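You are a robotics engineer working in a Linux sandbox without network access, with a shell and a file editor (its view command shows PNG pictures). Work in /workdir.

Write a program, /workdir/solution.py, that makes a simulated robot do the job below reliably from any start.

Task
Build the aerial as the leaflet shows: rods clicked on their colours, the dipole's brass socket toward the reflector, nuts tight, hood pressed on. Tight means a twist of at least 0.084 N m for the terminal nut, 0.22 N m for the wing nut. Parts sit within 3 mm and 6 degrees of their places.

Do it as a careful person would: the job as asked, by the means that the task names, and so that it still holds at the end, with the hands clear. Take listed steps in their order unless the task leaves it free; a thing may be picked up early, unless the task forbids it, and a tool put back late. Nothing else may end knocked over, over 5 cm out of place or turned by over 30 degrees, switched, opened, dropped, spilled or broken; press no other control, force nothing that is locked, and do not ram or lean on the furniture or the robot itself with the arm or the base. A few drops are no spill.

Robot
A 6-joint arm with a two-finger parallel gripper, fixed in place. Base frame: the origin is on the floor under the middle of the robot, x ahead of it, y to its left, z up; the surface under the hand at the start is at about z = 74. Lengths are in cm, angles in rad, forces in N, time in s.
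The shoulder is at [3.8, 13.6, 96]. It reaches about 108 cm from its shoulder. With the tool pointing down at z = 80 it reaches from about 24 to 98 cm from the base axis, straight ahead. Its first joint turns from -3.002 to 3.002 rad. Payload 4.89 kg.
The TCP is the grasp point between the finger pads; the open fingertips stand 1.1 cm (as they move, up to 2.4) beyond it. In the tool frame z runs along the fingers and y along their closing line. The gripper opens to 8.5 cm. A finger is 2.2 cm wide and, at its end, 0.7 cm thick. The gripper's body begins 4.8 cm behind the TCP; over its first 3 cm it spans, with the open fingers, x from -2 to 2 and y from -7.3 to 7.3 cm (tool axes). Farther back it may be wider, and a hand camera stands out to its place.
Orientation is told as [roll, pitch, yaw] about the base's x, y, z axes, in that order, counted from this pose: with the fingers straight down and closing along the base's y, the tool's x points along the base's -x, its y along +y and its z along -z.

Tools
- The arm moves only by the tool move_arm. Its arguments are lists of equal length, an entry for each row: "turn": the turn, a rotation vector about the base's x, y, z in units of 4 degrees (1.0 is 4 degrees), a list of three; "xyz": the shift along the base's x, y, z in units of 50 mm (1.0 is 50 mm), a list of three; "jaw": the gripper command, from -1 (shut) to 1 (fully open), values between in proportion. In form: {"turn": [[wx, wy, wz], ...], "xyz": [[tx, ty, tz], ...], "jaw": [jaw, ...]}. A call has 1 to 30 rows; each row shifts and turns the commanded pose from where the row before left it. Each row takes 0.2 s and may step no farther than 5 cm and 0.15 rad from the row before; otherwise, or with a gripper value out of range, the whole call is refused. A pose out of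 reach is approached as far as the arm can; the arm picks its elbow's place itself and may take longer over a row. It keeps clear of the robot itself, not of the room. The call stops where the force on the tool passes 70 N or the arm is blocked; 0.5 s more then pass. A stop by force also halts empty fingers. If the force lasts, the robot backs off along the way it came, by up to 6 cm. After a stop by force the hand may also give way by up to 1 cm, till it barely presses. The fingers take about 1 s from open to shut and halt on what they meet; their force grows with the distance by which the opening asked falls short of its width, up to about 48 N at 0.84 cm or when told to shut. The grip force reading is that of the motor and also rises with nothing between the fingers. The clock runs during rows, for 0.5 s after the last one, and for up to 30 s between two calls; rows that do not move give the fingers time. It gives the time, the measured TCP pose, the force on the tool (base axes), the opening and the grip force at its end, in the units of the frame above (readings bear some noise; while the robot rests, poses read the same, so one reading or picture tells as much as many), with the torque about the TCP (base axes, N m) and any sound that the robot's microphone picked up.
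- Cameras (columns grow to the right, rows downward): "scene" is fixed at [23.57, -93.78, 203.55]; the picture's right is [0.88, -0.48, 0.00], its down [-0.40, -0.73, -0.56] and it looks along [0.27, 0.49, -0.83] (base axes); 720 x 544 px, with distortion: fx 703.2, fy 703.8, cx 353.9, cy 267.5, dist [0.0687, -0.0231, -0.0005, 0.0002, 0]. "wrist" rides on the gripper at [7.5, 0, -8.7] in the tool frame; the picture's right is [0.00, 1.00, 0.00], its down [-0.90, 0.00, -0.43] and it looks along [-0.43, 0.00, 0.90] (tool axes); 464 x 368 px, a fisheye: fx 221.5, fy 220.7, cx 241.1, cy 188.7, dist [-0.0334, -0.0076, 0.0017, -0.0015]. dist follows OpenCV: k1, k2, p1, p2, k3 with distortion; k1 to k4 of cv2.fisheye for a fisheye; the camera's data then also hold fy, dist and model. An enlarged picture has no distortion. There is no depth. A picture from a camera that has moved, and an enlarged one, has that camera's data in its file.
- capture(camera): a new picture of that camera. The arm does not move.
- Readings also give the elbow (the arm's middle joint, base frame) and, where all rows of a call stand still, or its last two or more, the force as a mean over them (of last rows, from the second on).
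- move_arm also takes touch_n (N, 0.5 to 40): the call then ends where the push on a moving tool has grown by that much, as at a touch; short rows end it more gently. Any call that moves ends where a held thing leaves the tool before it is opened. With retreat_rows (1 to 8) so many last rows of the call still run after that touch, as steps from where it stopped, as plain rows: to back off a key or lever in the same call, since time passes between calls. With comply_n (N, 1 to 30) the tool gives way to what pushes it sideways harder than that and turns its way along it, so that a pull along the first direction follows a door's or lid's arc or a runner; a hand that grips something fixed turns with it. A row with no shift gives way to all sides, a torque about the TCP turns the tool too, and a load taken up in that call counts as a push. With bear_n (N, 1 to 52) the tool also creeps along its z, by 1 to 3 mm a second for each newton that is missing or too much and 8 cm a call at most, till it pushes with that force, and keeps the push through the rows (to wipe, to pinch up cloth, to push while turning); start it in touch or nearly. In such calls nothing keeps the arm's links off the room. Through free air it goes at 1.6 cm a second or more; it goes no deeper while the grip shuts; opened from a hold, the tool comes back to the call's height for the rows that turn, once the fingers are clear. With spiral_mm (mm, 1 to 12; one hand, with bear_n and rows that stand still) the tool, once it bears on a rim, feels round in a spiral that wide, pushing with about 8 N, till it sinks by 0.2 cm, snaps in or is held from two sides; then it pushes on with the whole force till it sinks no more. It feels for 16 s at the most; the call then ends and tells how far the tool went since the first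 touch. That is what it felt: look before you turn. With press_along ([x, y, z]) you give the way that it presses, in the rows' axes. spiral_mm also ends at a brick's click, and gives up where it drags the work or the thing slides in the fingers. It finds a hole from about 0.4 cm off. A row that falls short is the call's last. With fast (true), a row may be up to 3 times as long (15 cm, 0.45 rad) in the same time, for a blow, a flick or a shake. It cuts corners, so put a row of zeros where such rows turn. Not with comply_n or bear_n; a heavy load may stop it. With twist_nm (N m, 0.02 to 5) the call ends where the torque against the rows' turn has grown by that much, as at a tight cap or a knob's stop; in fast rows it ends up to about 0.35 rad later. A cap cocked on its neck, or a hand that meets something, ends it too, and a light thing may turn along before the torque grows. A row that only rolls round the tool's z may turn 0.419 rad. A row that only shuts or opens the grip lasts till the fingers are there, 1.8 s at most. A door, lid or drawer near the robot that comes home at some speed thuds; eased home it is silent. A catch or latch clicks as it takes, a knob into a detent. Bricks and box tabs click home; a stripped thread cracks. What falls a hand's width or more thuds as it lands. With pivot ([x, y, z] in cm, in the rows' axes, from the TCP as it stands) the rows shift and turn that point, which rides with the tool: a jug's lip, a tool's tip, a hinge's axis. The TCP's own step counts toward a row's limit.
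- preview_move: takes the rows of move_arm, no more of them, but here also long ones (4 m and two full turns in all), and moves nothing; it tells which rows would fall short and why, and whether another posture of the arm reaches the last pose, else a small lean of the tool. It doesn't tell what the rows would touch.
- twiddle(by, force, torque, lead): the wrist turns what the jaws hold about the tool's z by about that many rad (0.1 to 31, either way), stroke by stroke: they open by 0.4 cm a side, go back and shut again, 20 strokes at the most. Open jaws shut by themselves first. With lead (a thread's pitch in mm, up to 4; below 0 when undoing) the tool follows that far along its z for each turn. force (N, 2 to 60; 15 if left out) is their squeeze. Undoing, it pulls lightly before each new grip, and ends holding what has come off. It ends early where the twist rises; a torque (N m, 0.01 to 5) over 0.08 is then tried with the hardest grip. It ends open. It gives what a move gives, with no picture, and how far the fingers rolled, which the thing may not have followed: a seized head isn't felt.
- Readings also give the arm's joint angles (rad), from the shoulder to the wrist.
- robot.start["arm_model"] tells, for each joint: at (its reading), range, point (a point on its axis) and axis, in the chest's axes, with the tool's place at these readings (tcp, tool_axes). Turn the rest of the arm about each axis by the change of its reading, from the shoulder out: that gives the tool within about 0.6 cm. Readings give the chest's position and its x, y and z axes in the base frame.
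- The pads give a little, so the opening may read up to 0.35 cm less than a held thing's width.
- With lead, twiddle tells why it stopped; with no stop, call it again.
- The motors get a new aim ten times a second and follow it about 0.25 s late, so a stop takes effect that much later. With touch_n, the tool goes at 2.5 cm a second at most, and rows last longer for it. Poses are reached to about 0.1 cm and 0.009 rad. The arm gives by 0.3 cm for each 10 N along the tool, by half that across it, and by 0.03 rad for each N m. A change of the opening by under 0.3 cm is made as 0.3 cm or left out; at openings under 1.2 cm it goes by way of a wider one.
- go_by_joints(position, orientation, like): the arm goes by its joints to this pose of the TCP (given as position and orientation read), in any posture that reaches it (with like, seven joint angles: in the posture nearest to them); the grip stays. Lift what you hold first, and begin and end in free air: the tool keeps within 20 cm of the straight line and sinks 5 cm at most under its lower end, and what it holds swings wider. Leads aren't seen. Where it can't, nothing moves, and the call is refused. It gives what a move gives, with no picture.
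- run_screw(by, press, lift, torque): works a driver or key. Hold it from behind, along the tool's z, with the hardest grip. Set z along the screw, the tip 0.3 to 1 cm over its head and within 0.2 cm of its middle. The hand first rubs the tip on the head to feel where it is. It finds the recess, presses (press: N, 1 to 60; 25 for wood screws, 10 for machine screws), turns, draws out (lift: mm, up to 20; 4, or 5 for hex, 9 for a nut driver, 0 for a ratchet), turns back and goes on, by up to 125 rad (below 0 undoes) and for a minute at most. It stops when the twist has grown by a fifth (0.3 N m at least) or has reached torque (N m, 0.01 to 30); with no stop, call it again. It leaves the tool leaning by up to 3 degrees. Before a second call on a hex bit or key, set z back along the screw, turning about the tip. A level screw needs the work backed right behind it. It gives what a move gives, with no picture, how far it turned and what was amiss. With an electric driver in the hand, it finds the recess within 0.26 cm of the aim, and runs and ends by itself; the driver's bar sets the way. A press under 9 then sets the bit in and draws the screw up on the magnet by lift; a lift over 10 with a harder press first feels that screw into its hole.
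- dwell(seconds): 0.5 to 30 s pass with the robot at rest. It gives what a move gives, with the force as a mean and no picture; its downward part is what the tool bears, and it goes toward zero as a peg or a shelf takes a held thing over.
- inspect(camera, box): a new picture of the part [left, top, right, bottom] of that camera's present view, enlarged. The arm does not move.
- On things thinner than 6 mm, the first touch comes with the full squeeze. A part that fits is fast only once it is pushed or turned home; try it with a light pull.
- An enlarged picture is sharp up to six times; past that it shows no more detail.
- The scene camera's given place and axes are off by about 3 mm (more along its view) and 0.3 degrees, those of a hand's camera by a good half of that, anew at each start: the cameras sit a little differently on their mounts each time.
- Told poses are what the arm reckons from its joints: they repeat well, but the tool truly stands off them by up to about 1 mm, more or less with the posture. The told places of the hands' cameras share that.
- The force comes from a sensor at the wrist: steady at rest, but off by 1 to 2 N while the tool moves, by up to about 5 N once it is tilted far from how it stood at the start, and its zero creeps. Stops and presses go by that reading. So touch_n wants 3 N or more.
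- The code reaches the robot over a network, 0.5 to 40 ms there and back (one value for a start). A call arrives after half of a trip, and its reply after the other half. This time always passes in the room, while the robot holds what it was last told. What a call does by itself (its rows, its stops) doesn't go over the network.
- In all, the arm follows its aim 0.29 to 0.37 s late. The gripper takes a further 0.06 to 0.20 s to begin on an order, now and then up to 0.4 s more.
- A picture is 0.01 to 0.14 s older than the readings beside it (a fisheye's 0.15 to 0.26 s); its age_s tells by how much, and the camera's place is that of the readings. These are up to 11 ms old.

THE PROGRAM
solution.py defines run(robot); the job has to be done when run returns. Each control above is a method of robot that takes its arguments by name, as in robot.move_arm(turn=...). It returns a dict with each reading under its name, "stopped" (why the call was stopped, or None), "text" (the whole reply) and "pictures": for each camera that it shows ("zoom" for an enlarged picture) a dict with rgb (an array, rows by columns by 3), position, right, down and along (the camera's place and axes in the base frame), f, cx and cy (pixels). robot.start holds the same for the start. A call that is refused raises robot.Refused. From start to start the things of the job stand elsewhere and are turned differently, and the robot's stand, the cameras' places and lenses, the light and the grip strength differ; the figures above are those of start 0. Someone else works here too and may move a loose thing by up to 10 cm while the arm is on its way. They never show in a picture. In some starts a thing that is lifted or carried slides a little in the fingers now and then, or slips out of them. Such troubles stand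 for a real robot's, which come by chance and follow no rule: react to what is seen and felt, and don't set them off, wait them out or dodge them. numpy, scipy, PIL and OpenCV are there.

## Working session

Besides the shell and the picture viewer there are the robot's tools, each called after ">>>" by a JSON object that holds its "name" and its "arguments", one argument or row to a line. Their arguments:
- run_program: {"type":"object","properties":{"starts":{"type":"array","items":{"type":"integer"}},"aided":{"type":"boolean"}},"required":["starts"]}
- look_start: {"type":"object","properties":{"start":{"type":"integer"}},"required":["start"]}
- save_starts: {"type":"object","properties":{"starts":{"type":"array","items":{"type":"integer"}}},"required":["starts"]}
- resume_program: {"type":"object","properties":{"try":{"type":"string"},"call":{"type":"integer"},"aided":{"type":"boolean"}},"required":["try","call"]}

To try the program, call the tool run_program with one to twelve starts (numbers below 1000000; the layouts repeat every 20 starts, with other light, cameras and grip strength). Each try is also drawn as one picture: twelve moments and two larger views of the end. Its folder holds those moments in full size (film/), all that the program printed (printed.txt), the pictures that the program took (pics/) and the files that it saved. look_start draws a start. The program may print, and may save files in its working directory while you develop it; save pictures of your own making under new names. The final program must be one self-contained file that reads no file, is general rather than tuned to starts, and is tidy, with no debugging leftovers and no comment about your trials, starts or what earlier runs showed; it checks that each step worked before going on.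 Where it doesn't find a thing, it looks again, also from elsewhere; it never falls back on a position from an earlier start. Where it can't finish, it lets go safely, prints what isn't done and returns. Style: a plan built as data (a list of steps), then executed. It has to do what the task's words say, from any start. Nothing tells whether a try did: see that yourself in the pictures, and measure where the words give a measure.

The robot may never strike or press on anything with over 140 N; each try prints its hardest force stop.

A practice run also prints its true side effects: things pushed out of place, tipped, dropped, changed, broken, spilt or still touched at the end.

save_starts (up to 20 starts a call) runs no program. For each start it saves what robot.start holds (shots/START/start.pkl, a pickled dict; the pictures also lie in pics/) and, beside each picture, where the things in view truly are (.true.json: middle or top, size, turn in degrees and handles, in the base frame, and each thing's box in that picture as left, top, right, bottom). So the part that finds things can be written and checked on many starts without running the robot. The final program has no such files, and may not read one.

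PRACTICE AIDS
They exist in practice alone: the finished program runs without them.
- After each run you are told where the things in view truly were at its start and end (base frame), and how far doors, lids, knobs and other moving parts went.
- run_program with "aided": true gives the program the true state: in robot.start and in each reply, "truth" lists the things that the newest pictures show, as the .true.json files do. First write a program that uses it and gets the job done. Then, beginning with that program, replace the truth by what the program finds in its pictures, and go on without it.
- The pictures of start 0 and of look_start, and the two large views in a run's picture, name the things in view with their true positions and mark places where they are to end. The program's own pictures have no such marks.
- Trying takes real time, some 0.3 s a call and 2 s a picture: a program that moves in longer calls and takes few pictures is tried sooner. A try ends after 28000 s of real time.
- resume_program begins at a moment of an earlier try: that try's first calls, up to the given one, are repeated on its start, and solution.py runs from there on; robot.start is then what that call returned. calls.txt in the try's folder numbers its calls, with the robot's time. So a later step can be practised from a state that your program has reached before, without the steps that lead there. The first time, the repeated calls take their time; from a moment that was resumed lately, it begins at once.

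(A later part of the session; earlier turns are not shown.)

```bash
cd /workdir; wc -l src/*.py dev/*; cat src/10_geometry.py src/20_shapes.py
```

```text
    89 src/10_geometry.py
   225 src/20_shapes.py
   116 src/30_arm.py
   225 src/40_motion.py
   173 src/50_pictures.py
   228 src/55_fitting.py
   271 src/60_eyes.py
   312 src/65_planning.py
    92 src/70_handling.py
    82 src/80_building.py
    38 dev/base0.py
    39 dev/collect.py
    14 dev/e1.py
    50 dev/exp0.py
    67 dev/harness.py
     3 dev/l.sh
     4 dev/last.sh
   102 dev/lib.py
    27 dev/meas.py
     6 dev/mk.sh
    17 dev/mont.py
    13 dev/s1.py
    14 dev/s2.py
    12 dev/t1.py
    25 dev/t10.py
    16 dev/t11.py
    12 dev/t12.py
     5 dev/t13.py
    22 dev/t14.py
    11 dev/t15.py
     7 dev/t16.py
    21 dev/t17.py
    19 dev/t18.py
     4 dev/t2.py
     7 dev/t3.py
    10 dev/t4.py
    21 dev/t5.py
    43 dev/t6.py
    11 dev/t7.py
     7 dev/t8.py
    12 dev/t9.py
     5 dev/two.sh
     8 dev/z.py
  2485 total
"""Builds the aerial of the leaflet from parts that lie scattered on the bench.

Lengths are in cm, angles in rad, forces in N. A pose is a 4 x 4 matrix in the robot's base frame.
"""
import copy
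import functools
import itertools
from collections import namedtuple

import cv2
import numpy as np
from scipy.ndimage import gaussian_filter, maximum_filter1d
from scipy.spatial import ConvexHull
from scipy.spatial.transform import Rotation

# ---------------------------------------------------------------- geometry

X, Y, Z = np.eye(3)
TOOL_DOWN = np.diag([-1.0, 1.0, -1.0])
BENCH_Z = 74.0


def unit(v):
    v = np.asarray(v, float)
    return v / np.maximum(np.linalg.norm(v, axis=-1, keepdims=True), 1e-9)


def rot(vector):
    return Rotation.from_rotvec(np.asarray(vector, float)).as_matrix()


def rotvec(matrix):
    return Rotation.from_matrix(matrix).as_rotvec()


def pose(place=(0, 0, 0), axes=np.eye(3)):
    """A pose, or a stack of poses, from places and axes."""
    place, axes = np.asarray(place, float), np.asarray(axes, float)
    T = np.zeros(np.broadcast_shapes(place.shape[:-1], axes.shape[:-2]) + (4, 4))
    T[..., :3, :3], T[..., :3, 3], T[..., 3, 3] = axes, place, 1.0
    return T


def inv(T):
    back = np.swapaxes(T[..., :3, :3], -1, -2)
    return pose(-(back @ T[..., :3, 3:])[..., 0], back)


def carry(T, points):
    """Points of a frame, seen from outside it."""
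    return np.asarray(points) @ np.swapaxes(T[..., :3, :3], -1, -2) + T[..., None, :3, 3]


def at(T, point):
    return T[..., :3, :3] @ np.asarray(point, float) + T[..., :3, 3]


def shifted(T, step):
    return pose(T[..., :3, 3] + step, T[..., :3, :3])


def turned(T, vector, centre):
    R = rot(vector)
    return pose((R @ (T[..., :3, 3] - centre)[..., None])[..., 0] + centre, R @ T[..., :3, :3])


def swing_onto(a, b):
    """The smallest turn that takes direction a to direction b, as a rotation vector."""
    normal = np.cross(a, b)
    return unit(normal) * np.arctan2(np.linalg.norm(normal, axis=-1), np.sum(a * b, -1))[..., None]


def gap(A, B):
    """Distance and angle between two poses."""
    return np.linalg.norm(A[:3, 3] - B[:3, 3]), np.linalg.norm(rotvec(B[:3, :3] @ A[:3, :3].T))


def line(A, B, step, swing):
    """Evenly spaced poses after A, up to B."""
    distance, angle = gap(A, B)
    n = int(max(1, np.ceil(distance / step - 1e-6), np.ceil(angle / swing - 1e-6)))
    share = np.arange(1, n + 1)[:, None] / n
    return pose(A[:3, 3] + share * (B[:3, 3] - A[:3, 3]), rot(share * rotvec(B[:3, :3] @ A[:3, :3].T)) @ A[:3, :3])


def wrap(angle):
    return (angle + np.pi) % (2 * np.pi) - np.pi


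# ---------------------------------------------------------------- shapes

Solid = namedtuple("Solid", "frame half round colour bevel")


def box(colour, xs, ys, zs, bevel=0.0, frame=pose()):
    spans = np.array([xs, ys, zs], float)
    return Solid(frame @ pose(spans.mean(1)), np.abs(spans[:, 1] - spans[:, 0]) / 2, False, colour, bevel)


def tube(colour, start, end, radius):
    start, end = np.array(start, float), np.array(end, float)
    axes = rot(swing_onto(Z, unit(end - start) * np.sign(end[2] - start[2] + 1e-9)))
    half = np.array([radius, radius, np.linalg.norm(end - start) / 2])
    return Solid(pose((start + end) / 2, axes), half, True, colour, 0.0)


def both(size):
    return -size, size


def spread(half, spacing, ends=False):
    """Evenly spread places between -half and half."""
    n = int(np.ceil(2 * half / spacing - 1e-6))
    return np.linspace(-half, half, n + 1) if ends else (np.arange(n) + 0.5) * 2 * half / n - half


def ring(radius, spacing, least):
    n = max(least, int(np.ceil(2 * np.pi * radius / spacing)))
    angles = (np.arange(n) + 0.5) * 2 * np.pi / n
    return np.c_[np.cos(angles), np.sin(angles), np.zeros(n)]


def rim(centre, radius):
    """A circle that shows on a level face, as rows like those of solid_edges."""
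    return [[*(np.array(centre) + n * radius), *np.cross(Z, n), *Z, *Z, 0.0] for n in ring(1, 9, 16)]


def stripe(middle, along, half, normal):
    """A straight line that shows on a face, as rows like those of solid_edges."""
    return [[*(np.array(middle) + u * along), *along, *normal, *normal, 0.0] for u in spread(half, 0.25)]


def globe(n):
    """Directions spread evenly all round."""
    heights, angles = spread(1.0, 2 / n), 2.39996 * np.arange(n)
    return np.c_[np.sqrt(1 - heights ** 2)[:, None] * np.c_[np.cos(angles), np.sin(angles)], heights]


DIRECTIONS = globe(300)


def solid_skin(solid, spacing, ends):
    """Rows of place, normal and area over a solid's surface; with ends, its edges are among them."""
    rows, half = [], solid.half
    if solid.round:
        out, levels = ring(half[0], spacing, 8), spread(half[2], spacing, ends)
        area = 4 * np.pi * half[0] * half[2] / (len(out) * len(levels))
        rows += [[*(n * half[0] + Z * z), *n, area] for n in out for z in levels]
        rows += [[*(n * half[0] * 0.65 + s * Z * half[2]), *(s * Z), np.pi * half[0] ** 2 / len(out)]
                 for n in out for s in both(1)]
    else:
        for i, j, k in ((0, 1, 2), (1, 2, 0), (2, 0, 1)):
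            us, vs, e = spread(half[j], spacing, ends), spread(half[k], spacing, ends), np.eye(3)
            area = 4 * half[j] * half[k] / (len(us) * len(vs))
            rows += [[*(s * half[i] * e[i] + u * e[j] + v * e[k]), *(s * e[i]), area]
                     for u in us for v in vs for s in both(1)]
    rows = np.array(rows)
    return np.c_[carry(solid.frame, rows[:, :3]), rows[:, 3:6] @ solid.frame[:3, :3].T, rows[:, 6]]


def solid_edges(solid, spacing):
    """Rows of place, tangent, the normals of the two faces that meet there, and the edge's rounding."""
    rows, half, e = [], solid.half, np.eye(3)
    if solid.round:
        rows += [[*(Z * z), *Z, *X, *-X, half[0]] for z in spread(half[2], spacing) for _ in both(1)]
        for row in rows[::2]:
            row[3:6] = -Z
        rows += [[*(n * half[0] + s * Z * half[2]), *np.cross(Z, n), *(s * Z), *n, 0.0]
                 for n in ring(half[0], spacing * 0.7, 10) for s in both(1)]
    else:
        core = half - solid.bevel
        for i, j, k in ((0, 1, 2), (1, 2, 0), (2, 0, 1)):
            rows += [[*(u * e[i] + a * core[j] * e[j] + b * core[k] * e[k]), *e[i], *(a * e[j]), *(b * e[k]), solid.bevel]
                     for u in spread(core[i], spacing) for a in both(1) for b in both(1)]
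    rows, R = np.array(rows), solid.frame[:3, :3]
    return np.c_[carry(solid.frame, rows[:, :3]), rows[:, 3:6] @ R.T, rows[:, 6:9] @ R.T, rows[:, 9:12] @ R.T, rows[:, 12]]


class Shape:
    """A rigid thing as coloured boxes and tubes, with marks on its faces."""

    def __init__(self, solids, marks=(), spacing=0.5):
        self.solids = solids
        self.frames = np.array([s.frame for s in solids])
        self.halves = np.array([s.half for s in solids])
        self.rounds = np.array([s.round for s in solids])
        self.corners = [carry(s.frame, [n * s.half[0] + z * Z for n in ring(1, 9, 12) for z in both(s.half[2])] if s.round
                              else list(itertools.product(*map(both, s.half)))) for s in solids]
        self.hull = np.concatenate(self.corners)
        self.low, self.high = self.hull.min(0), self.hull.max(0)
        self.middle, self.radius = (self.low + self.high) / 2, np.linalg.norm(self.high - self.low) / 2
        self.outline = self.bare([solid_skin(s, max(spacing, 0.6), True) for s in solids], -0.03)[0][:, :3]
        self.skin, self.skin_solid = self.bare([solid_skin(s, spacing, False) for s in solids], 0.005)
        self.edges, self.edge_solid = self.bare([solid_edges(s, spacing * 0.6) for s in solids], -0.03)
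        self.edges = np.concatenate([self.edges, *marks])
        self.edge_solid = np.r_[self.edge_solid, np.full(len(self.edges) - len(self.edge_solid), -1)]

    def bare(self, samples, margin):
        """The samples of the solids that are not buried in another solid, and the solid of each."""
        owner = np.concatenate([np.full(len(rows), i) for i, rows in enumerate(samples)])
        rows = np.concatenate(samples)
        distances = self.distances(rows[:, :3] + (0.01 * rows[:, 3:6] if margin > 0 else 0))
        distances[owner, np.arange(len(rows))] = np.inf
        keep = distances.min(0) > margin
        return rows[keep], owner[keep]

    def distances(self, points):
        """Signed distance of each point (columns) from each solid (rows)."""
        back = inv(self.frames)
        p = np.abs(back[:, :3, :3] @ points.T + back[:, :3, 3:])
        p[self.rounds, 0] = np.hypot(p[self.rounds, 0], p[self.rounds, 1])
        p[self.rounds, 1] = -1e3
        q = p - self.halves[..., None]
        return np.sqrt(np.square(np.maximum(q, 0)).sum(1)) + np.minimum(q.max(1), 0)

    def spans(self, eye, rays, which=slice(None), slack=0.0):
        """Where rays from the eye enter and leave each solid, in lengths of the ray."""
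        frames, rounds = self.frames[which], self.rounds[which, None]
        start = (eye - frames[:, None, :3, 3]) @ frames[:, :3, :3]
        ray = rays @ frames[:, :3, :3] + 1e-9
        half = np.maximum(self.halves - slack, 0.01)[which, None]
        t0, t1 = (-half - start) / ray, (half - start) / ray
        enter, leave = np.minimum(t0, t1).max(-1), np.maximum(t0, t1).min(-1)
        if rounds.any():
            a = np.square(ray[..., :2]).sum(-1)
            b = (start * ray)[..., :2].sum(-1) / a
            root = np.sqrt(np.maximum(b * b - (np.square(start[..., :2]).sum(-1) - half[..., 0] ** 2) / a, 0))
            enter = np.where(rounds, np.maximum(enter, -b - root), enter)
            leave = np.where(rounds, np.minimum(leave, -b + root), leave)
        return enter, leave

    def hides(self, points, eye, own=None):
        """Which points the shape hides from the eye; own names a solid for each point that is passed over."""
        enter, leave = self.spans(eye, points - eye, slack=0.02 + 0.4 * np.array([[s.bevel] for s in self.solids]))
        hit = (leave > np.maximum(enter, 0)) & (enter < 0.998)
        if own is not None:
            hit &= np.arange(len(self.solids))[:, None] != own
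        return hit.any(0)

    def shown(self):
        """The area that each sample of the skin shows toward each of the DIRECTIONS."""
        places, normals, areas = self.skin[:, :3], self.skin[:, 3:6], self.skin[:, 6]
        return np.array([np.maximum(normals @ d, 0) * areas * ~self.hides(places, self.middle + 40 * d, self.skin_solid)
                         for d in DIRECTIONS], np.float32)


def saddle(colour, length):
    """The two legs with which a part straddles the boom."""
    return [box(colour, both(length / 2), (s * 0.78, s * 1.26), (-1.2, 0), 0.12) for s in both(1)]


def rod_shape(colour, length):
    ends = [tube(c, (0, s * a, 1.2), (0, s * b, 1.2), r) for s in both(1)
            for c, a, b, r in (("metal", 1.25, length / 2 - 0.5, 0.3), (colour, length / 2 - 0.5, length / 2, 0.36))]
    return Shape([box(colour, both(1.0), both(1.26), (0, 1.8), 0.15)] + saddle(colour, 2.0) + ends, spacing=0.45)


def dipole_shape():
    bend = [(1.5 * np.cos(a), 9.05 + 1.5 * np.sin(a)) for a in np.linspace(0, np.pi, 7)]
    path = [(1.5, 3.7)] + bend + [(-1.5, 3.7)]
    loops = [tube("metal", (a[0], s * a[1], 0.9), (b[0], s * b[1], 0.9), 0.3) for s in both(1) for a, b in zip(path, path[1:])]
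    return Shape([box("black", both(2.1), both(3.7), (0, 1.6), 0.15), box("black", both(1.87), both(3.47), (1.4, 2.0), 0.08),
                  tube("brass", (-2.1, 0, 1.0), (-3.1, 0, 1.0), 0.45)] + saddle("black", 3.0) + loops
                 + [tube("metal", (0, y, 2.0), (0, y, 3.05), 0.2) for y in both(2.1)], spacing=0.7)


def jig_shape():
    bands = [box(colour, (x - 1.5, x + 1.5), both(0.76), (4.49, 6.01), 0.1) for colour, x in STATIONS.items()]
    borders = [stripe((x + end, 0.76 * n[1], 5.25 + 0.76 * n[2]), np.cross(X, n), 0.62, n)
               for x in STATIONS.values() for end in both(1.5) for n in (Y, Z, -Y)]
    pips = [tube("metal", (x, 0, 6), (x, 0, 6.38), 0.3) for x in STATIONS.values()]
    posts = [box("navy", (x - 0.75, x + 0.75), both(1.72), (0.6, 5.45), 0.12) for x in (-4.4, 20.25)]
    caps = [box("black", xs, both(0.77), (4.48, 6.02), 0.08) for xs in ((-11.05, -10.7), (30.4, 30.75))]
    screws = [tube("metal", (x, y, 0.6), (x, y, 0.75), 0.3) for x in (-4.4, 20.25) for y in both(2.7)]
    return Shape([box("navy", (-7.45, 23.95), both(3.5), (0, 0.6), 0.1), box("metal", (-10.7, 30.4), both(0.75), (4.5, 6), 0.1),
                  box("metal", (3.5, 12.5), (-2.85, -1.45), (0.6, 0.61)), tube("metal", (STUD_X, 0, 6), (STUD_X, 0, 7.8), 0.3)]
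                 + bands + pips + posts + caps + screws, borders, spacing=0.8)


def batten_shape(length):
    return Shape([box("wood", both(length / 2), both(3.0), (0, 0.8), 0.05),
                  box("wood", both(length / 2), both(0.72), (0.8, 2.4), 0.08)], spacing=1.0)


STUD_X, BOOM_TOP = -7.8, 6.0
STATIONS = {"black": 0.0, "red": 6.5, "orange": 12.0, "yellow": 17.5, "green": 23.0, "blue": 28.5}
ROD_LENGTHS = {"red": 17.6, "orange": 16.6, "yellow": 15.6, "green": 14.6, "blue": 13.6}
BENCH_HALF = np.array([67.5, 35.5])
SHAPES = {
    "bench": Shape([box("bench", both(BENCH_HALF[0]), both(BENCH_HALF[1]), (-0.02, 0))], spacing=3.0),
    "jig": jig_shape(),
    "long batten": batten_shape(20.5),
    "short batten": batten_shape(11.0),
    "board": Shape([box("wood", both(13.5), both(2.8), (0, 0.8), 0.05)], spacing=1.0),
    "leaflet": Shape([box("paper", both(21.0), both(0.15), (0, 29.7), frame=pose((0, -9.6, 0), rot(-0.47 * X))),
                      box("paper", both(21.0), (-9.6, 9.6), (0, 0.2))], spacing=3.0),
    "reflector": Shape([box("metal", both(0.9), both(12.0), (0, 0.8), 0.06)] + saddle("metal", 1.8),
                       [rim((0, 0, 0.8), 0.38)], spacing=0.7),
    "wing nut": Shape([tube("metal", (0, 0, 0), (0, 0, 0.8), 0.69)]
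                      + [box("metal", both(0.57), both(0.18), both(0.6), 0.06, pose((s * 1.13, 0, 0.96), rot(s * 0.22 * Y)))
                         for s in both(1)], [rim((0, 0, 0.8), 0.31)], spacing=0.25),
    "dipole": dipole_shape(),
    "balun": Shape([box("circuit", both(1.2), both(2.9), (0, 0.16)), box("core", both(0.9), both(0.65), (0.16, 1.3), 0.25)],
                   [rim((0, y, 0.16), 0.28) for y in both(2.1)], spacing=0.4),
    "nut": Shape([tube("brass", (0, 0, 0), (0, 0, 1.7), 0.645)], [rim((0, 0, 1.7), 0.21)], spacing=0.25),
    "hood": Shape([box("grey", both(2.1), both(3.7), (0, 2.9), 0.03)], spacing=0.7),
    **{colour + " rod": rod_shape(colour, length) for colour, length in ROD_LENGTHS.items()},
}


SEATS = {"reflector": (STUD_X, 0, BOOM_TOP), "wing nut": (STUD_X, 0, 6.8), "dipole": (0, 0, BOOM_TOP), "balun": (0, 0, 8.0),
         "first nut": (0, -2.1, 8.16), "second nut": (0, 2.1, 8.16), "hood": (0, 0, 7.6),
         **{colour + " rod": (STATIONS[colour], 0, BOOM_TOP) for colour in ROD_LENGTHS}}
```

```bash
cd /workdir; cat src/30_arm.py src/40_motion.py
```

```text
# ---------------------------------------------------------------- the arm

FULL_OPENING = 8.53


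def fingertip(opening):
    """How far the fingertips stand beyond the TCP at an opening."""
    return np.sqrt(5.715 ** 2 - (opening / 2 - 0.52) ** 2) - 3.275


class Setback(Exception):
    """Something did not go as planned; the step may be tried anew."""


class Arm:
    """Moves the tool and keeps track of its commanded pose (aim), its measured pose (tool) and its load."""

    def __init__(self, robot, room):
        self.robot, self.room = robot, room
        self.jaw, self.load, self.gripped = 1.0, None, 0.0
        self.note(robot.start)
        self.aim, self.trust = self.tool, 4

    def note(self, reply):
        self.reply = reply
        self.tool = pose(reply["position"], Rotation.from_euler("xyz", reply["orientation"]).as_matrix() @ TOOL_DOWN)
        self.opening = reply["opening"]
        self.force = np.array(reply["wrist_force"], float)
        self.torque = np.array(reply["moment"], float)

    def rows(self, poses):
        before = np.concatenate([self.aim[None], poses[:-1]])
        turns = rotvec(poses[:, :3, :3] @ np.swapaxes(before[:, :3, :3], 1, 2))
        return dict(turn=(turns / np.radians(4)).tolist(), xyz=((poses - before)[:, :3, 3] / 5).tolist(),
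                    jaw=[self.jaw] * len(poses))

    def move(self, *goals, step=4.5, swing=0.14, rest=0, loaded=False, **options):
        """Goes through the goals in straight lines; tells whether it got to the last."""
        poses = np.concatenate([line(a, b, step, swing) for a, b in zip((self.aim,) + goals, goals)]
                               + [goals[-1][None]] * rest)
        yields = "comply_n" in options or "bear_n" in options
        for first in range(0, len(poses), 30):
            part = poses[first:first + 30]
            self.note(self.robot.move_arm(**self.rows(part), **options))
            if self.reply["stopped"] or "out of reach" in self.reply["text"]:
                self.halted(np.concatenate([self.aim[None], part]), yields)
                return False
            self.aim = part[-1]
        if yields:
            self.aim, self.trust = self.tool, 0
        elif not loaded:
            self.reckon()
        return True

    def travel(self, goal):
        """Goes to a pose by a free way, and comes to rest there."""
        for _ in range(3):
            width = self.opening if self.load else max(self.opening, (self.jaw + 1) * FULL_OPENING / 2)
            path = self.room.route(self.aim, goal, width, self.load)
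            if path is None:
                raise Setback("there is no free way")
            arrived = self.move(*path, step=4.9, swing=0.149, rest=2)
            self.check_load()
            if arrived:
                return
            if not self.load:
                break
        raise Setback("the arm was stopped on its way")

    def check_load(self):
        """Makes sure that what was gripped is still between the fingers."""
        if self.load and self.reply["stopped"]:
            self.dwell()
        if self.load and self.opening < self.gripped - 0.2:
            thing, self.load = self.load.thing, None
            thing.pose = None
            raise Setback("the %s slipped out of the fingers" % thing.name)

    def halted(self, path, yields):
        """After a stop the commanded pose lies on the path, as far along as the tool got."""
        fine = np.concatenate([path[:1]] + [line(a, b, 0.02, 0.004) for a, b in zip(path, path[1:])])
        off = np.linalg.norm((fine - self.tool)[:, :3] * [5, 5, 5, 1], axis=(1, 2))
        on_path = not yields and off.min() < 0.25
        self.aim, self.trust = (fine[off.argmin()], min(self.trust, 3)) if on_path else (self.tool, 0)

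    def reckon(self):
        """In free air the tool stands at its aim on average, so each arrival corrects the aim a little."""
        distance, angle = gap(self.aim, self.tool)
        self.trust = 0 if distance > 0.25 or angle > 0.03 else self.trust
        share = max(1 / (self.trust + 1), 0.12)
        turn = rot(share * rotvec(self.tool[:3, :3] @ self.aim[:3, :3].T))
        self.aim = pose((self.aim + share * (self.tool - self.aim))[:3, 3], turn @ self.aim[:3, :3])
        self.trust += 1

    def set_jaws(self, opening, rows=2):
        self.jaw = float(np.clip(2 * opening / FULL_OPENING - 1, -1, 1))
        self.move(self.aim, rest=rows - 1, loaded=True)
        return self.opening

    def spread(self):
        """Has the fingers open wide during the next move, after rising to where there is room for that."""
        lifts = shifted(self.aim, np.array([0, 2, 4, 7, 11])[:, None] * Z)
        roomy = np.argmax(self.room.hand_gap(lifts, FULL_OPENING) > 1.0) if self.jaw < 1 else 0
        if roomy:
            self.travel(lifts[roomy])
        self.jaw = 1.0

    def dwell(self, seconds=0.5):
        self.note(self.robot.dwell(seconds=seconds))

    def twiddle(self, **arguments):
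        self.note(self.robot.twiddle(**arguments))
        self.aim, self.trust = self.tool, 0
        self.jaw = float(np.clip(2 * self.opening / FULL_OPENING - 1, -1, 1))


# ---------------------------------------------------------------- kinematics and free paths

class Linkage:
    """The arm's links, measured from the arm model of the start."""

    def __init__(self, start):
        model = start["arm_model"]
        points, axes = np.array(model["point"]) + start["chest position"], np.array(model["axis"])
        side = axes[1]
        self.base = points[0]
        self.upper, self.fore = (np.linalg.norm(np.cross(points[i] - points[j], side)) for i, j in ((3, 1), (4, 3)))
        self.offsets = (points[[1, 3, 5]] - self.base) @ side
        self.wrist = abs((points[6] - points[4]) @ axes[5])
        self.hand = (np.array(model["tcp"]) - model["point"][5]) @ axes[6]
        self.limits = np.array(model["range"])[[0, 1, 3, 4, 5, 6]] + [0.17, -0.17]

    def solve(self, T):
        """For tool poses: joint angles, whether they are in reach, and the places of shoulder, elbow and wrists."""
        z = T[..., :3, 2]
        centre = T[..., :3, 3] - self.hand * z
        d = centre - self.base
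        q1 = np.arctan2(d[..., 1], d[..., 0]) - np.arcsin(np.clip(self.offsets[2] / np.hypot(d[..., 0], d[..., 1]), -1, 1))
        out = np.stack([np.cos(q1), np.sin(q1), 0 * q1], -1)
        side = np.cross(Z, out)
        link = unit(np.cross(z, side))
        inner = centre - self.wrist * link
        r, h = np.sum((inner - self.base) * out, -1), inner[..., 2] - self.base[2]
        bend = np.arccos(np.clip((r * r + h * h - self.upper ** 2 - self.fore ** 2) / (2 * self.upper * self.fore), -1, 1))
        q2 = np.arctan2(r, h) - np.arctan2(self.fore * np.sin(bend), self.upper + self.fore * np.cos(bend))
        dip = np.arctan2(-link[..., 2], np.sum(link * out, -1))
        x = T[..., :3, 0]
        q = np.stack([q1, q2, bend, q2 + bend - dip, np.arccos(np.clip(np.sum(z * side, -1), -1, 1)),
                      np.arctan2(-np.sum(x * np.cross(z, link), -1), -np.sum(x * link, -1))], -1)
        fine = ((q > self.limits[:, 0]) & (q < self.limits[:, 1])).all(-1) & (np.sin(q[..., 4]) > 0.35) & (r > 12)
        elbow = self.base + self.upper * (np.sin(q2)[..., None] * out + np.cos(q2)[..., None] * Z)
        places = [self.base + self.offsets[0] * side, elbow + self.offsets[0] * side, elbow + self.offsets[1] * side,
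                  inner + (self.offsets[1] - self.offsets[2]) * side, inner, centre]
        return q, fine, np.stack(places, -2)

    def sweep(self, A, B):
        """Poses from A to B that swing round the base, with the last joint going the way that its range allows."""
        ends = np.array([A, B])
        q = self.solve(ends)[0]
        d = ends[:, :3, 3] - self.base
        keys = np.c_[np.arctan2(d[:, 1], d[:, 0]), np.hypot(d[:, 0], d[:, 1]), d[:, 2],
                     q[:, 0], q[:, 1] + q[:, 2] - q[:, 3], q[:, 4:]]
        change = np.abs(keys[1] - keys[0])
        n = int(np.ceil(max(np.linalg.norm(change[:3] * [keys[:, 1].max(), 1, 1]) / 4.2,
                            np.linalg.norm([keys[1, 3] - keys[0, 3] - keys[1, 6] + keys[0, 6], *change[4:6]]) / 0.125, 1)))
        azimuth, radius, height, q1, dip, q5, q6 = np.linspace(keys[0], keys[1], n + 1).T[..., None]
        axes = rot(q1 * Z) @ rot(dip * Y) @ rot((np.pi / 2 - q5) * X) @ TOOL_DOWN @ rot(q6 * Z)
        path = pose(self.base + np.c_[radius * np.cos(azimuth), radius * np.sin(azimuth), height], axes)
        path[-1] = B
        return path[1:]

    def balls(self, places):
        """Centres of balls of radius ARM_RADIUS that cover the links."""
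        link = unit(places[..., 5, :] - places[..., 4, :])
        joins = [(1, 2, 0.0), (1, 2, 1.0), (0, 1, 0.6), (4, 5, 0.0), (4, 5, 0.5), (4, 5, 1.0), (3, 4, -0.15), (3, 4, 0.5)]
        joins += [(2, 3, share) for share in np.linspace(0.15, 1, 8)]
        centres = [places[..., a, :] * (1 - share) + places[..., b, :] * share for a, b, share in joins]
        return np.stack(centres + [places[..., 4, :] - 2 * link], -2)


ARM_RADIUS = 5.6


def hand_balls(opening):
    """Rows of place and radius, in the tool's frame, of points and balls that cover the hand."""
    tip, y = fingertip(opening), opening / 2
    knee = np.array([5.5 + 0.13 * y, -6.3 - 0.55 * y])
    side = [(x, y + dy, tip - dz, 0) for x in np.linspace(-1.1, 1.1, 5) for dy in (0, 0.7) for dz in (0, 0.5, 1, 1.6, 2.3, 3, 3.8)]
    side += [(x, y + 0.9, tip - dz, 0.4) for x in both(0.4) for dz in (1.05, 1.8, 2.6, 3.4)]
    side += [(x, y + dy, tip - dz, 0.75) for x in both(0.7) for dy, dz in ((0.8, 4.5), (1.7, 4.7), (2.5, 5.1))]
    side += [(x, *p, 0.85) for x in both(0.6) for p in np.linspace((y + 2.5, tip - 5.1), knee, 5)[1:]]
    side += [(x, *p, 0.8) for x in both(1.2) for p in np.linspace((y + 0.8, tip - 4.5), (1.3, -7.7), 5)[1:]]
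    side += [(0, 2.3, -8.3, 2.0), (0, 1.2, -6.8, 2.0), (-4.2, 1.2, -9.2, 1.35), (-4.2, 1.2, -11.2, 1.35)]
    middle = [(0, 0, z, 4.2) for z in (-13.5, -17, -20.5)] + [(*(2.9 * n[:2]), -10.8, 1.0) for n in ring(1, 9, 12)]
    middle += [(8.2, 0, -10.15, 2.15), (5.3, 0, -11.4, 1.0)]
    return np.concatenate([side, np.array(side) * [1, -1, 1, 1], middle])


class Thing:
    """A thing on the bench: its kind, its pose (None while unknown) and whether it is built in."""

    def __init__(self, name, kind=None):
        self.name, self.kind = name, kind or name
        self.shape = SHAPES[self.kind]
        self.pose, self.built = None, False
        self.missed = []

    def guesses(self):
        return [] if self.pose is None else [self.pose]

    def lose(self):
        """Notes that the thing is not to be found where it was thought to be."""
        self.missed.append(self.middle())
        self.pose = None

    def possible(self, places):
        """Which places are not among the last ones where a close look found nothing."""
        return np.all([np.linalg.norm(places - miss, axis=-1) > 3 for miss in self.missed[-2:]] + [np.ones(len(places))], 0)

    def middle(self):
        return at(self.pose, self.shape.middle)

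    def distance(self, points, within, T=None):
        """Distances of points from the thing, cut off at within."""
        local = carry(inv(self.pose if T is None else T), points)
        within = np.broadcast_to(np.asarray(within, float), len(local))
        near = np.flatnonzero(np.maximum.reduce([*np.maximum(self.shape.low - local, local - self.shape.high).T]) < within)
        result = within.copy()
        for first in range(0, len(near), 4000):
            some = near[first:first + 4000]
            result[some] = np.minimum(self.shape.distances(local[some]).min(0), within[some])
        return result


Load = namedtuple("Load", "thing hold")


class Room:
    """The things on the bench, and the room that they leave for the arm."""

    FAR = 3.0

    def __init__(self, linkage, things):
        self.linkage, self.things = linkage, things
        self.bench = Thing("bench")

    def others(self, *skip):
        return [t for t in self.things.values() if t.pose is not None and t not in skip]

    def inland(self, points):
        """How far inside the bench's outline points lie."""
        return (BENCH_HALF - np.abs(carry(inv(self.bench.pose), points)[..., :2])).min(-1)

    def open_bench(self, points):
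        """Which points lie over the bench and clear of the leaflet."""
        leaflet = self.things["leaflet"]
        if leaflet.pose is None:
            return self.inland(points) > -2
        beside = np.abs(carry(inv(leaflet.pose), points)[..., :2]) > leaflet.shape.high[:2] + 1.0
        return (self.inland(points) > -2) & beside.any(-1)

    def off_site(self, points):
        """How far points lie outside the part of the bench that the finished aerial covers."""
        x, y, _ = np.moveaxis(carry(inv(self.things["jig"].pose), points), -1, 0)
        return np.maximum(np.abs(x - 10) - 21, np.abs(y) - (10.5 - 0.13 * x))

    def clearance(self, points, radii=0.0, skip=(), bench=True):
        """The least gap, for each set of balls, to the bench, the things on it and the walls round it."""
        flat = points.reshape(-1, 3)
        radii = np.broadcast_to(radii, points.shape[:-1]).ravel()
        gaps = np.minimum(flat[:, 2] - BENCH_Z - radii, self.FAR) if bench else np.full(len(flat), self.FAR)
        reach = radii.max() + self.FAR
        low, high = np.array([(column.min() - reach, column.max() + reach) for column in flat.T]).T
        for thing in self.others(*skip):
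            corners = carry(thing.pose, thing.shape.hull)
            if (corners.min(0) < high).all() and (corners.max(0) > low).all():
                gaps = np.minimum(gaps, thing.distance(flat, radii + self.FAR) - radii)
        along, back, _ = carry(inv(self.bench.pose), flat).T
        gaps = np.minimum(gaps, np.minimum(BENCH_HALF[0] + 5 - np.abs(along), BENCH_HALF[1] - back) - radii)
        return gaps.reshape(points.shape[:-1]).min(-1)

    def hand_gap(self, tools, opening, skip=(), bench=True):
        balls = hand_balls(opening)
        return self.clearance(carry(tools, balls[:, :3]), balls[:, 3], skip, bench)

    def arm_gap(self, tools):
        """The links' least gap to the room and to the hand; below zero out of reach."""
        _, fine, places = self.linkage.solve(tools)
        balls = self.linkage.balls(places)
        camera = at(tools, (8.2, 0, -10.15))[..., None, :]
        own = np.linalg.norm(balls - camera, axis=-1).min(-1) - ARM_RADIUS - 2.2
        stand = np.linalg.norm((tools[..., :3, 3] - self.linkage.base)[..., :2], axis=-1) - 22
        return np.where(fine, np.minimum(np.minimum(own, stand), self.clearance(balls, ARM_RADIUS)), -9.0)

    def gap(self, tools, opening, load=None):
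        """The least gap of arm, hand and load at each tool pose."""
        skip = (load.thing,) if load else ()
        gaps = np.minimum(self.arm_gap(tools), self.hand_gap(tools, opening, skip))
        if load:
            gaps = np.minimum(gaps, self.clearance(carry(tools @ load.hold, load.thing.shape.outline), 0.0, skip))
        return gaps

    def passable(self, path, opening, load, margin):
        """Whether a path keeps the margin; near its ends it may be as tight as they are."""
        fine = np.concatenate([path[:1]] + [line(a, b, 1.2, 0.1) for a, b in zip(path, path[1:])])
        if not self.linkage.solve(fine[1:])[1].all():
            return False
        gaps = self.gap(fine, opening, load)
        steps = np.diff(fine[:, :3] * [12, 12, 12, 1], axis=0)
        steps[:, 2, 3] = 0
        run = np.r_[0, np.cumsum(np.linalg.norm(steps, axis=(1, 2)))]
        first, last = np.minimum(gaps[[0, -1]] - 0.15, 0.25)
        return bool((gaps >= np.minimum(margin, np.minimum(first + 0.3 * run, last + 0.3 * (run[-1] - run))))[1:].all())

    def raised(self, T, height, opening, load):
        """T lifted till hand and load are that high above the bench, and drawn in where the reach ends."""
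        balls = hand_balls(opening)
        lowest = (carry(T, balls[:, :3])[:, 2] - balls[:, 3]).min()
        if load:
            lowest = min(lowest, carry(T @ load.hold, load.thing.shape.hull)[:, 2].min())
        inward = unit((self.linkage.base - T[:3, 3]) * [1, 1, 0])
        tries = shifted(T, max(BENCH_Z + height - lowest, 0) * Z + np.array([0, 2, 4, 7, 11, 16, 22])[:, None] * inward)
        return tries[np.argmax(self.arm_gap(tries) > 1.5)]

    def route(self, A, B, opening, load=None):
        """A free path from A to B, or None."""
        for height, inner in ((0, False), (5, False), (11, False), (16, False), (16, True), (22, True), (30, False), (30, True)):
            up, down = (self.raised(T, height, opening, load) for T in (A, B))
            stops = [up, down]
            if inner:
                stops[1:1] = [shifted(T, unit((self.linkage.base - T[:3, 3]) * [1, 1, 0])
                                      * max(np.linalg.norm((T[:3, 3] - self.linkage.base)[:2]) - 45, 0)) for T in stops]
            legs = [line(A, up, 4.2, 1)] if gap(A, up)[0] > 0.01 else []
            legs += [self.linkage.sweep(a, b) for a, b in zip(stops, stops[1:])]
            legs += [line(down, B, 4.2, 1)] if gap(down, B)[0] > 0.01 else []
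            path = np.concatenate([A[None]] + legs)
            if self.passable(path, opening, load, 2.0):
                return path[1:]
        return None
```

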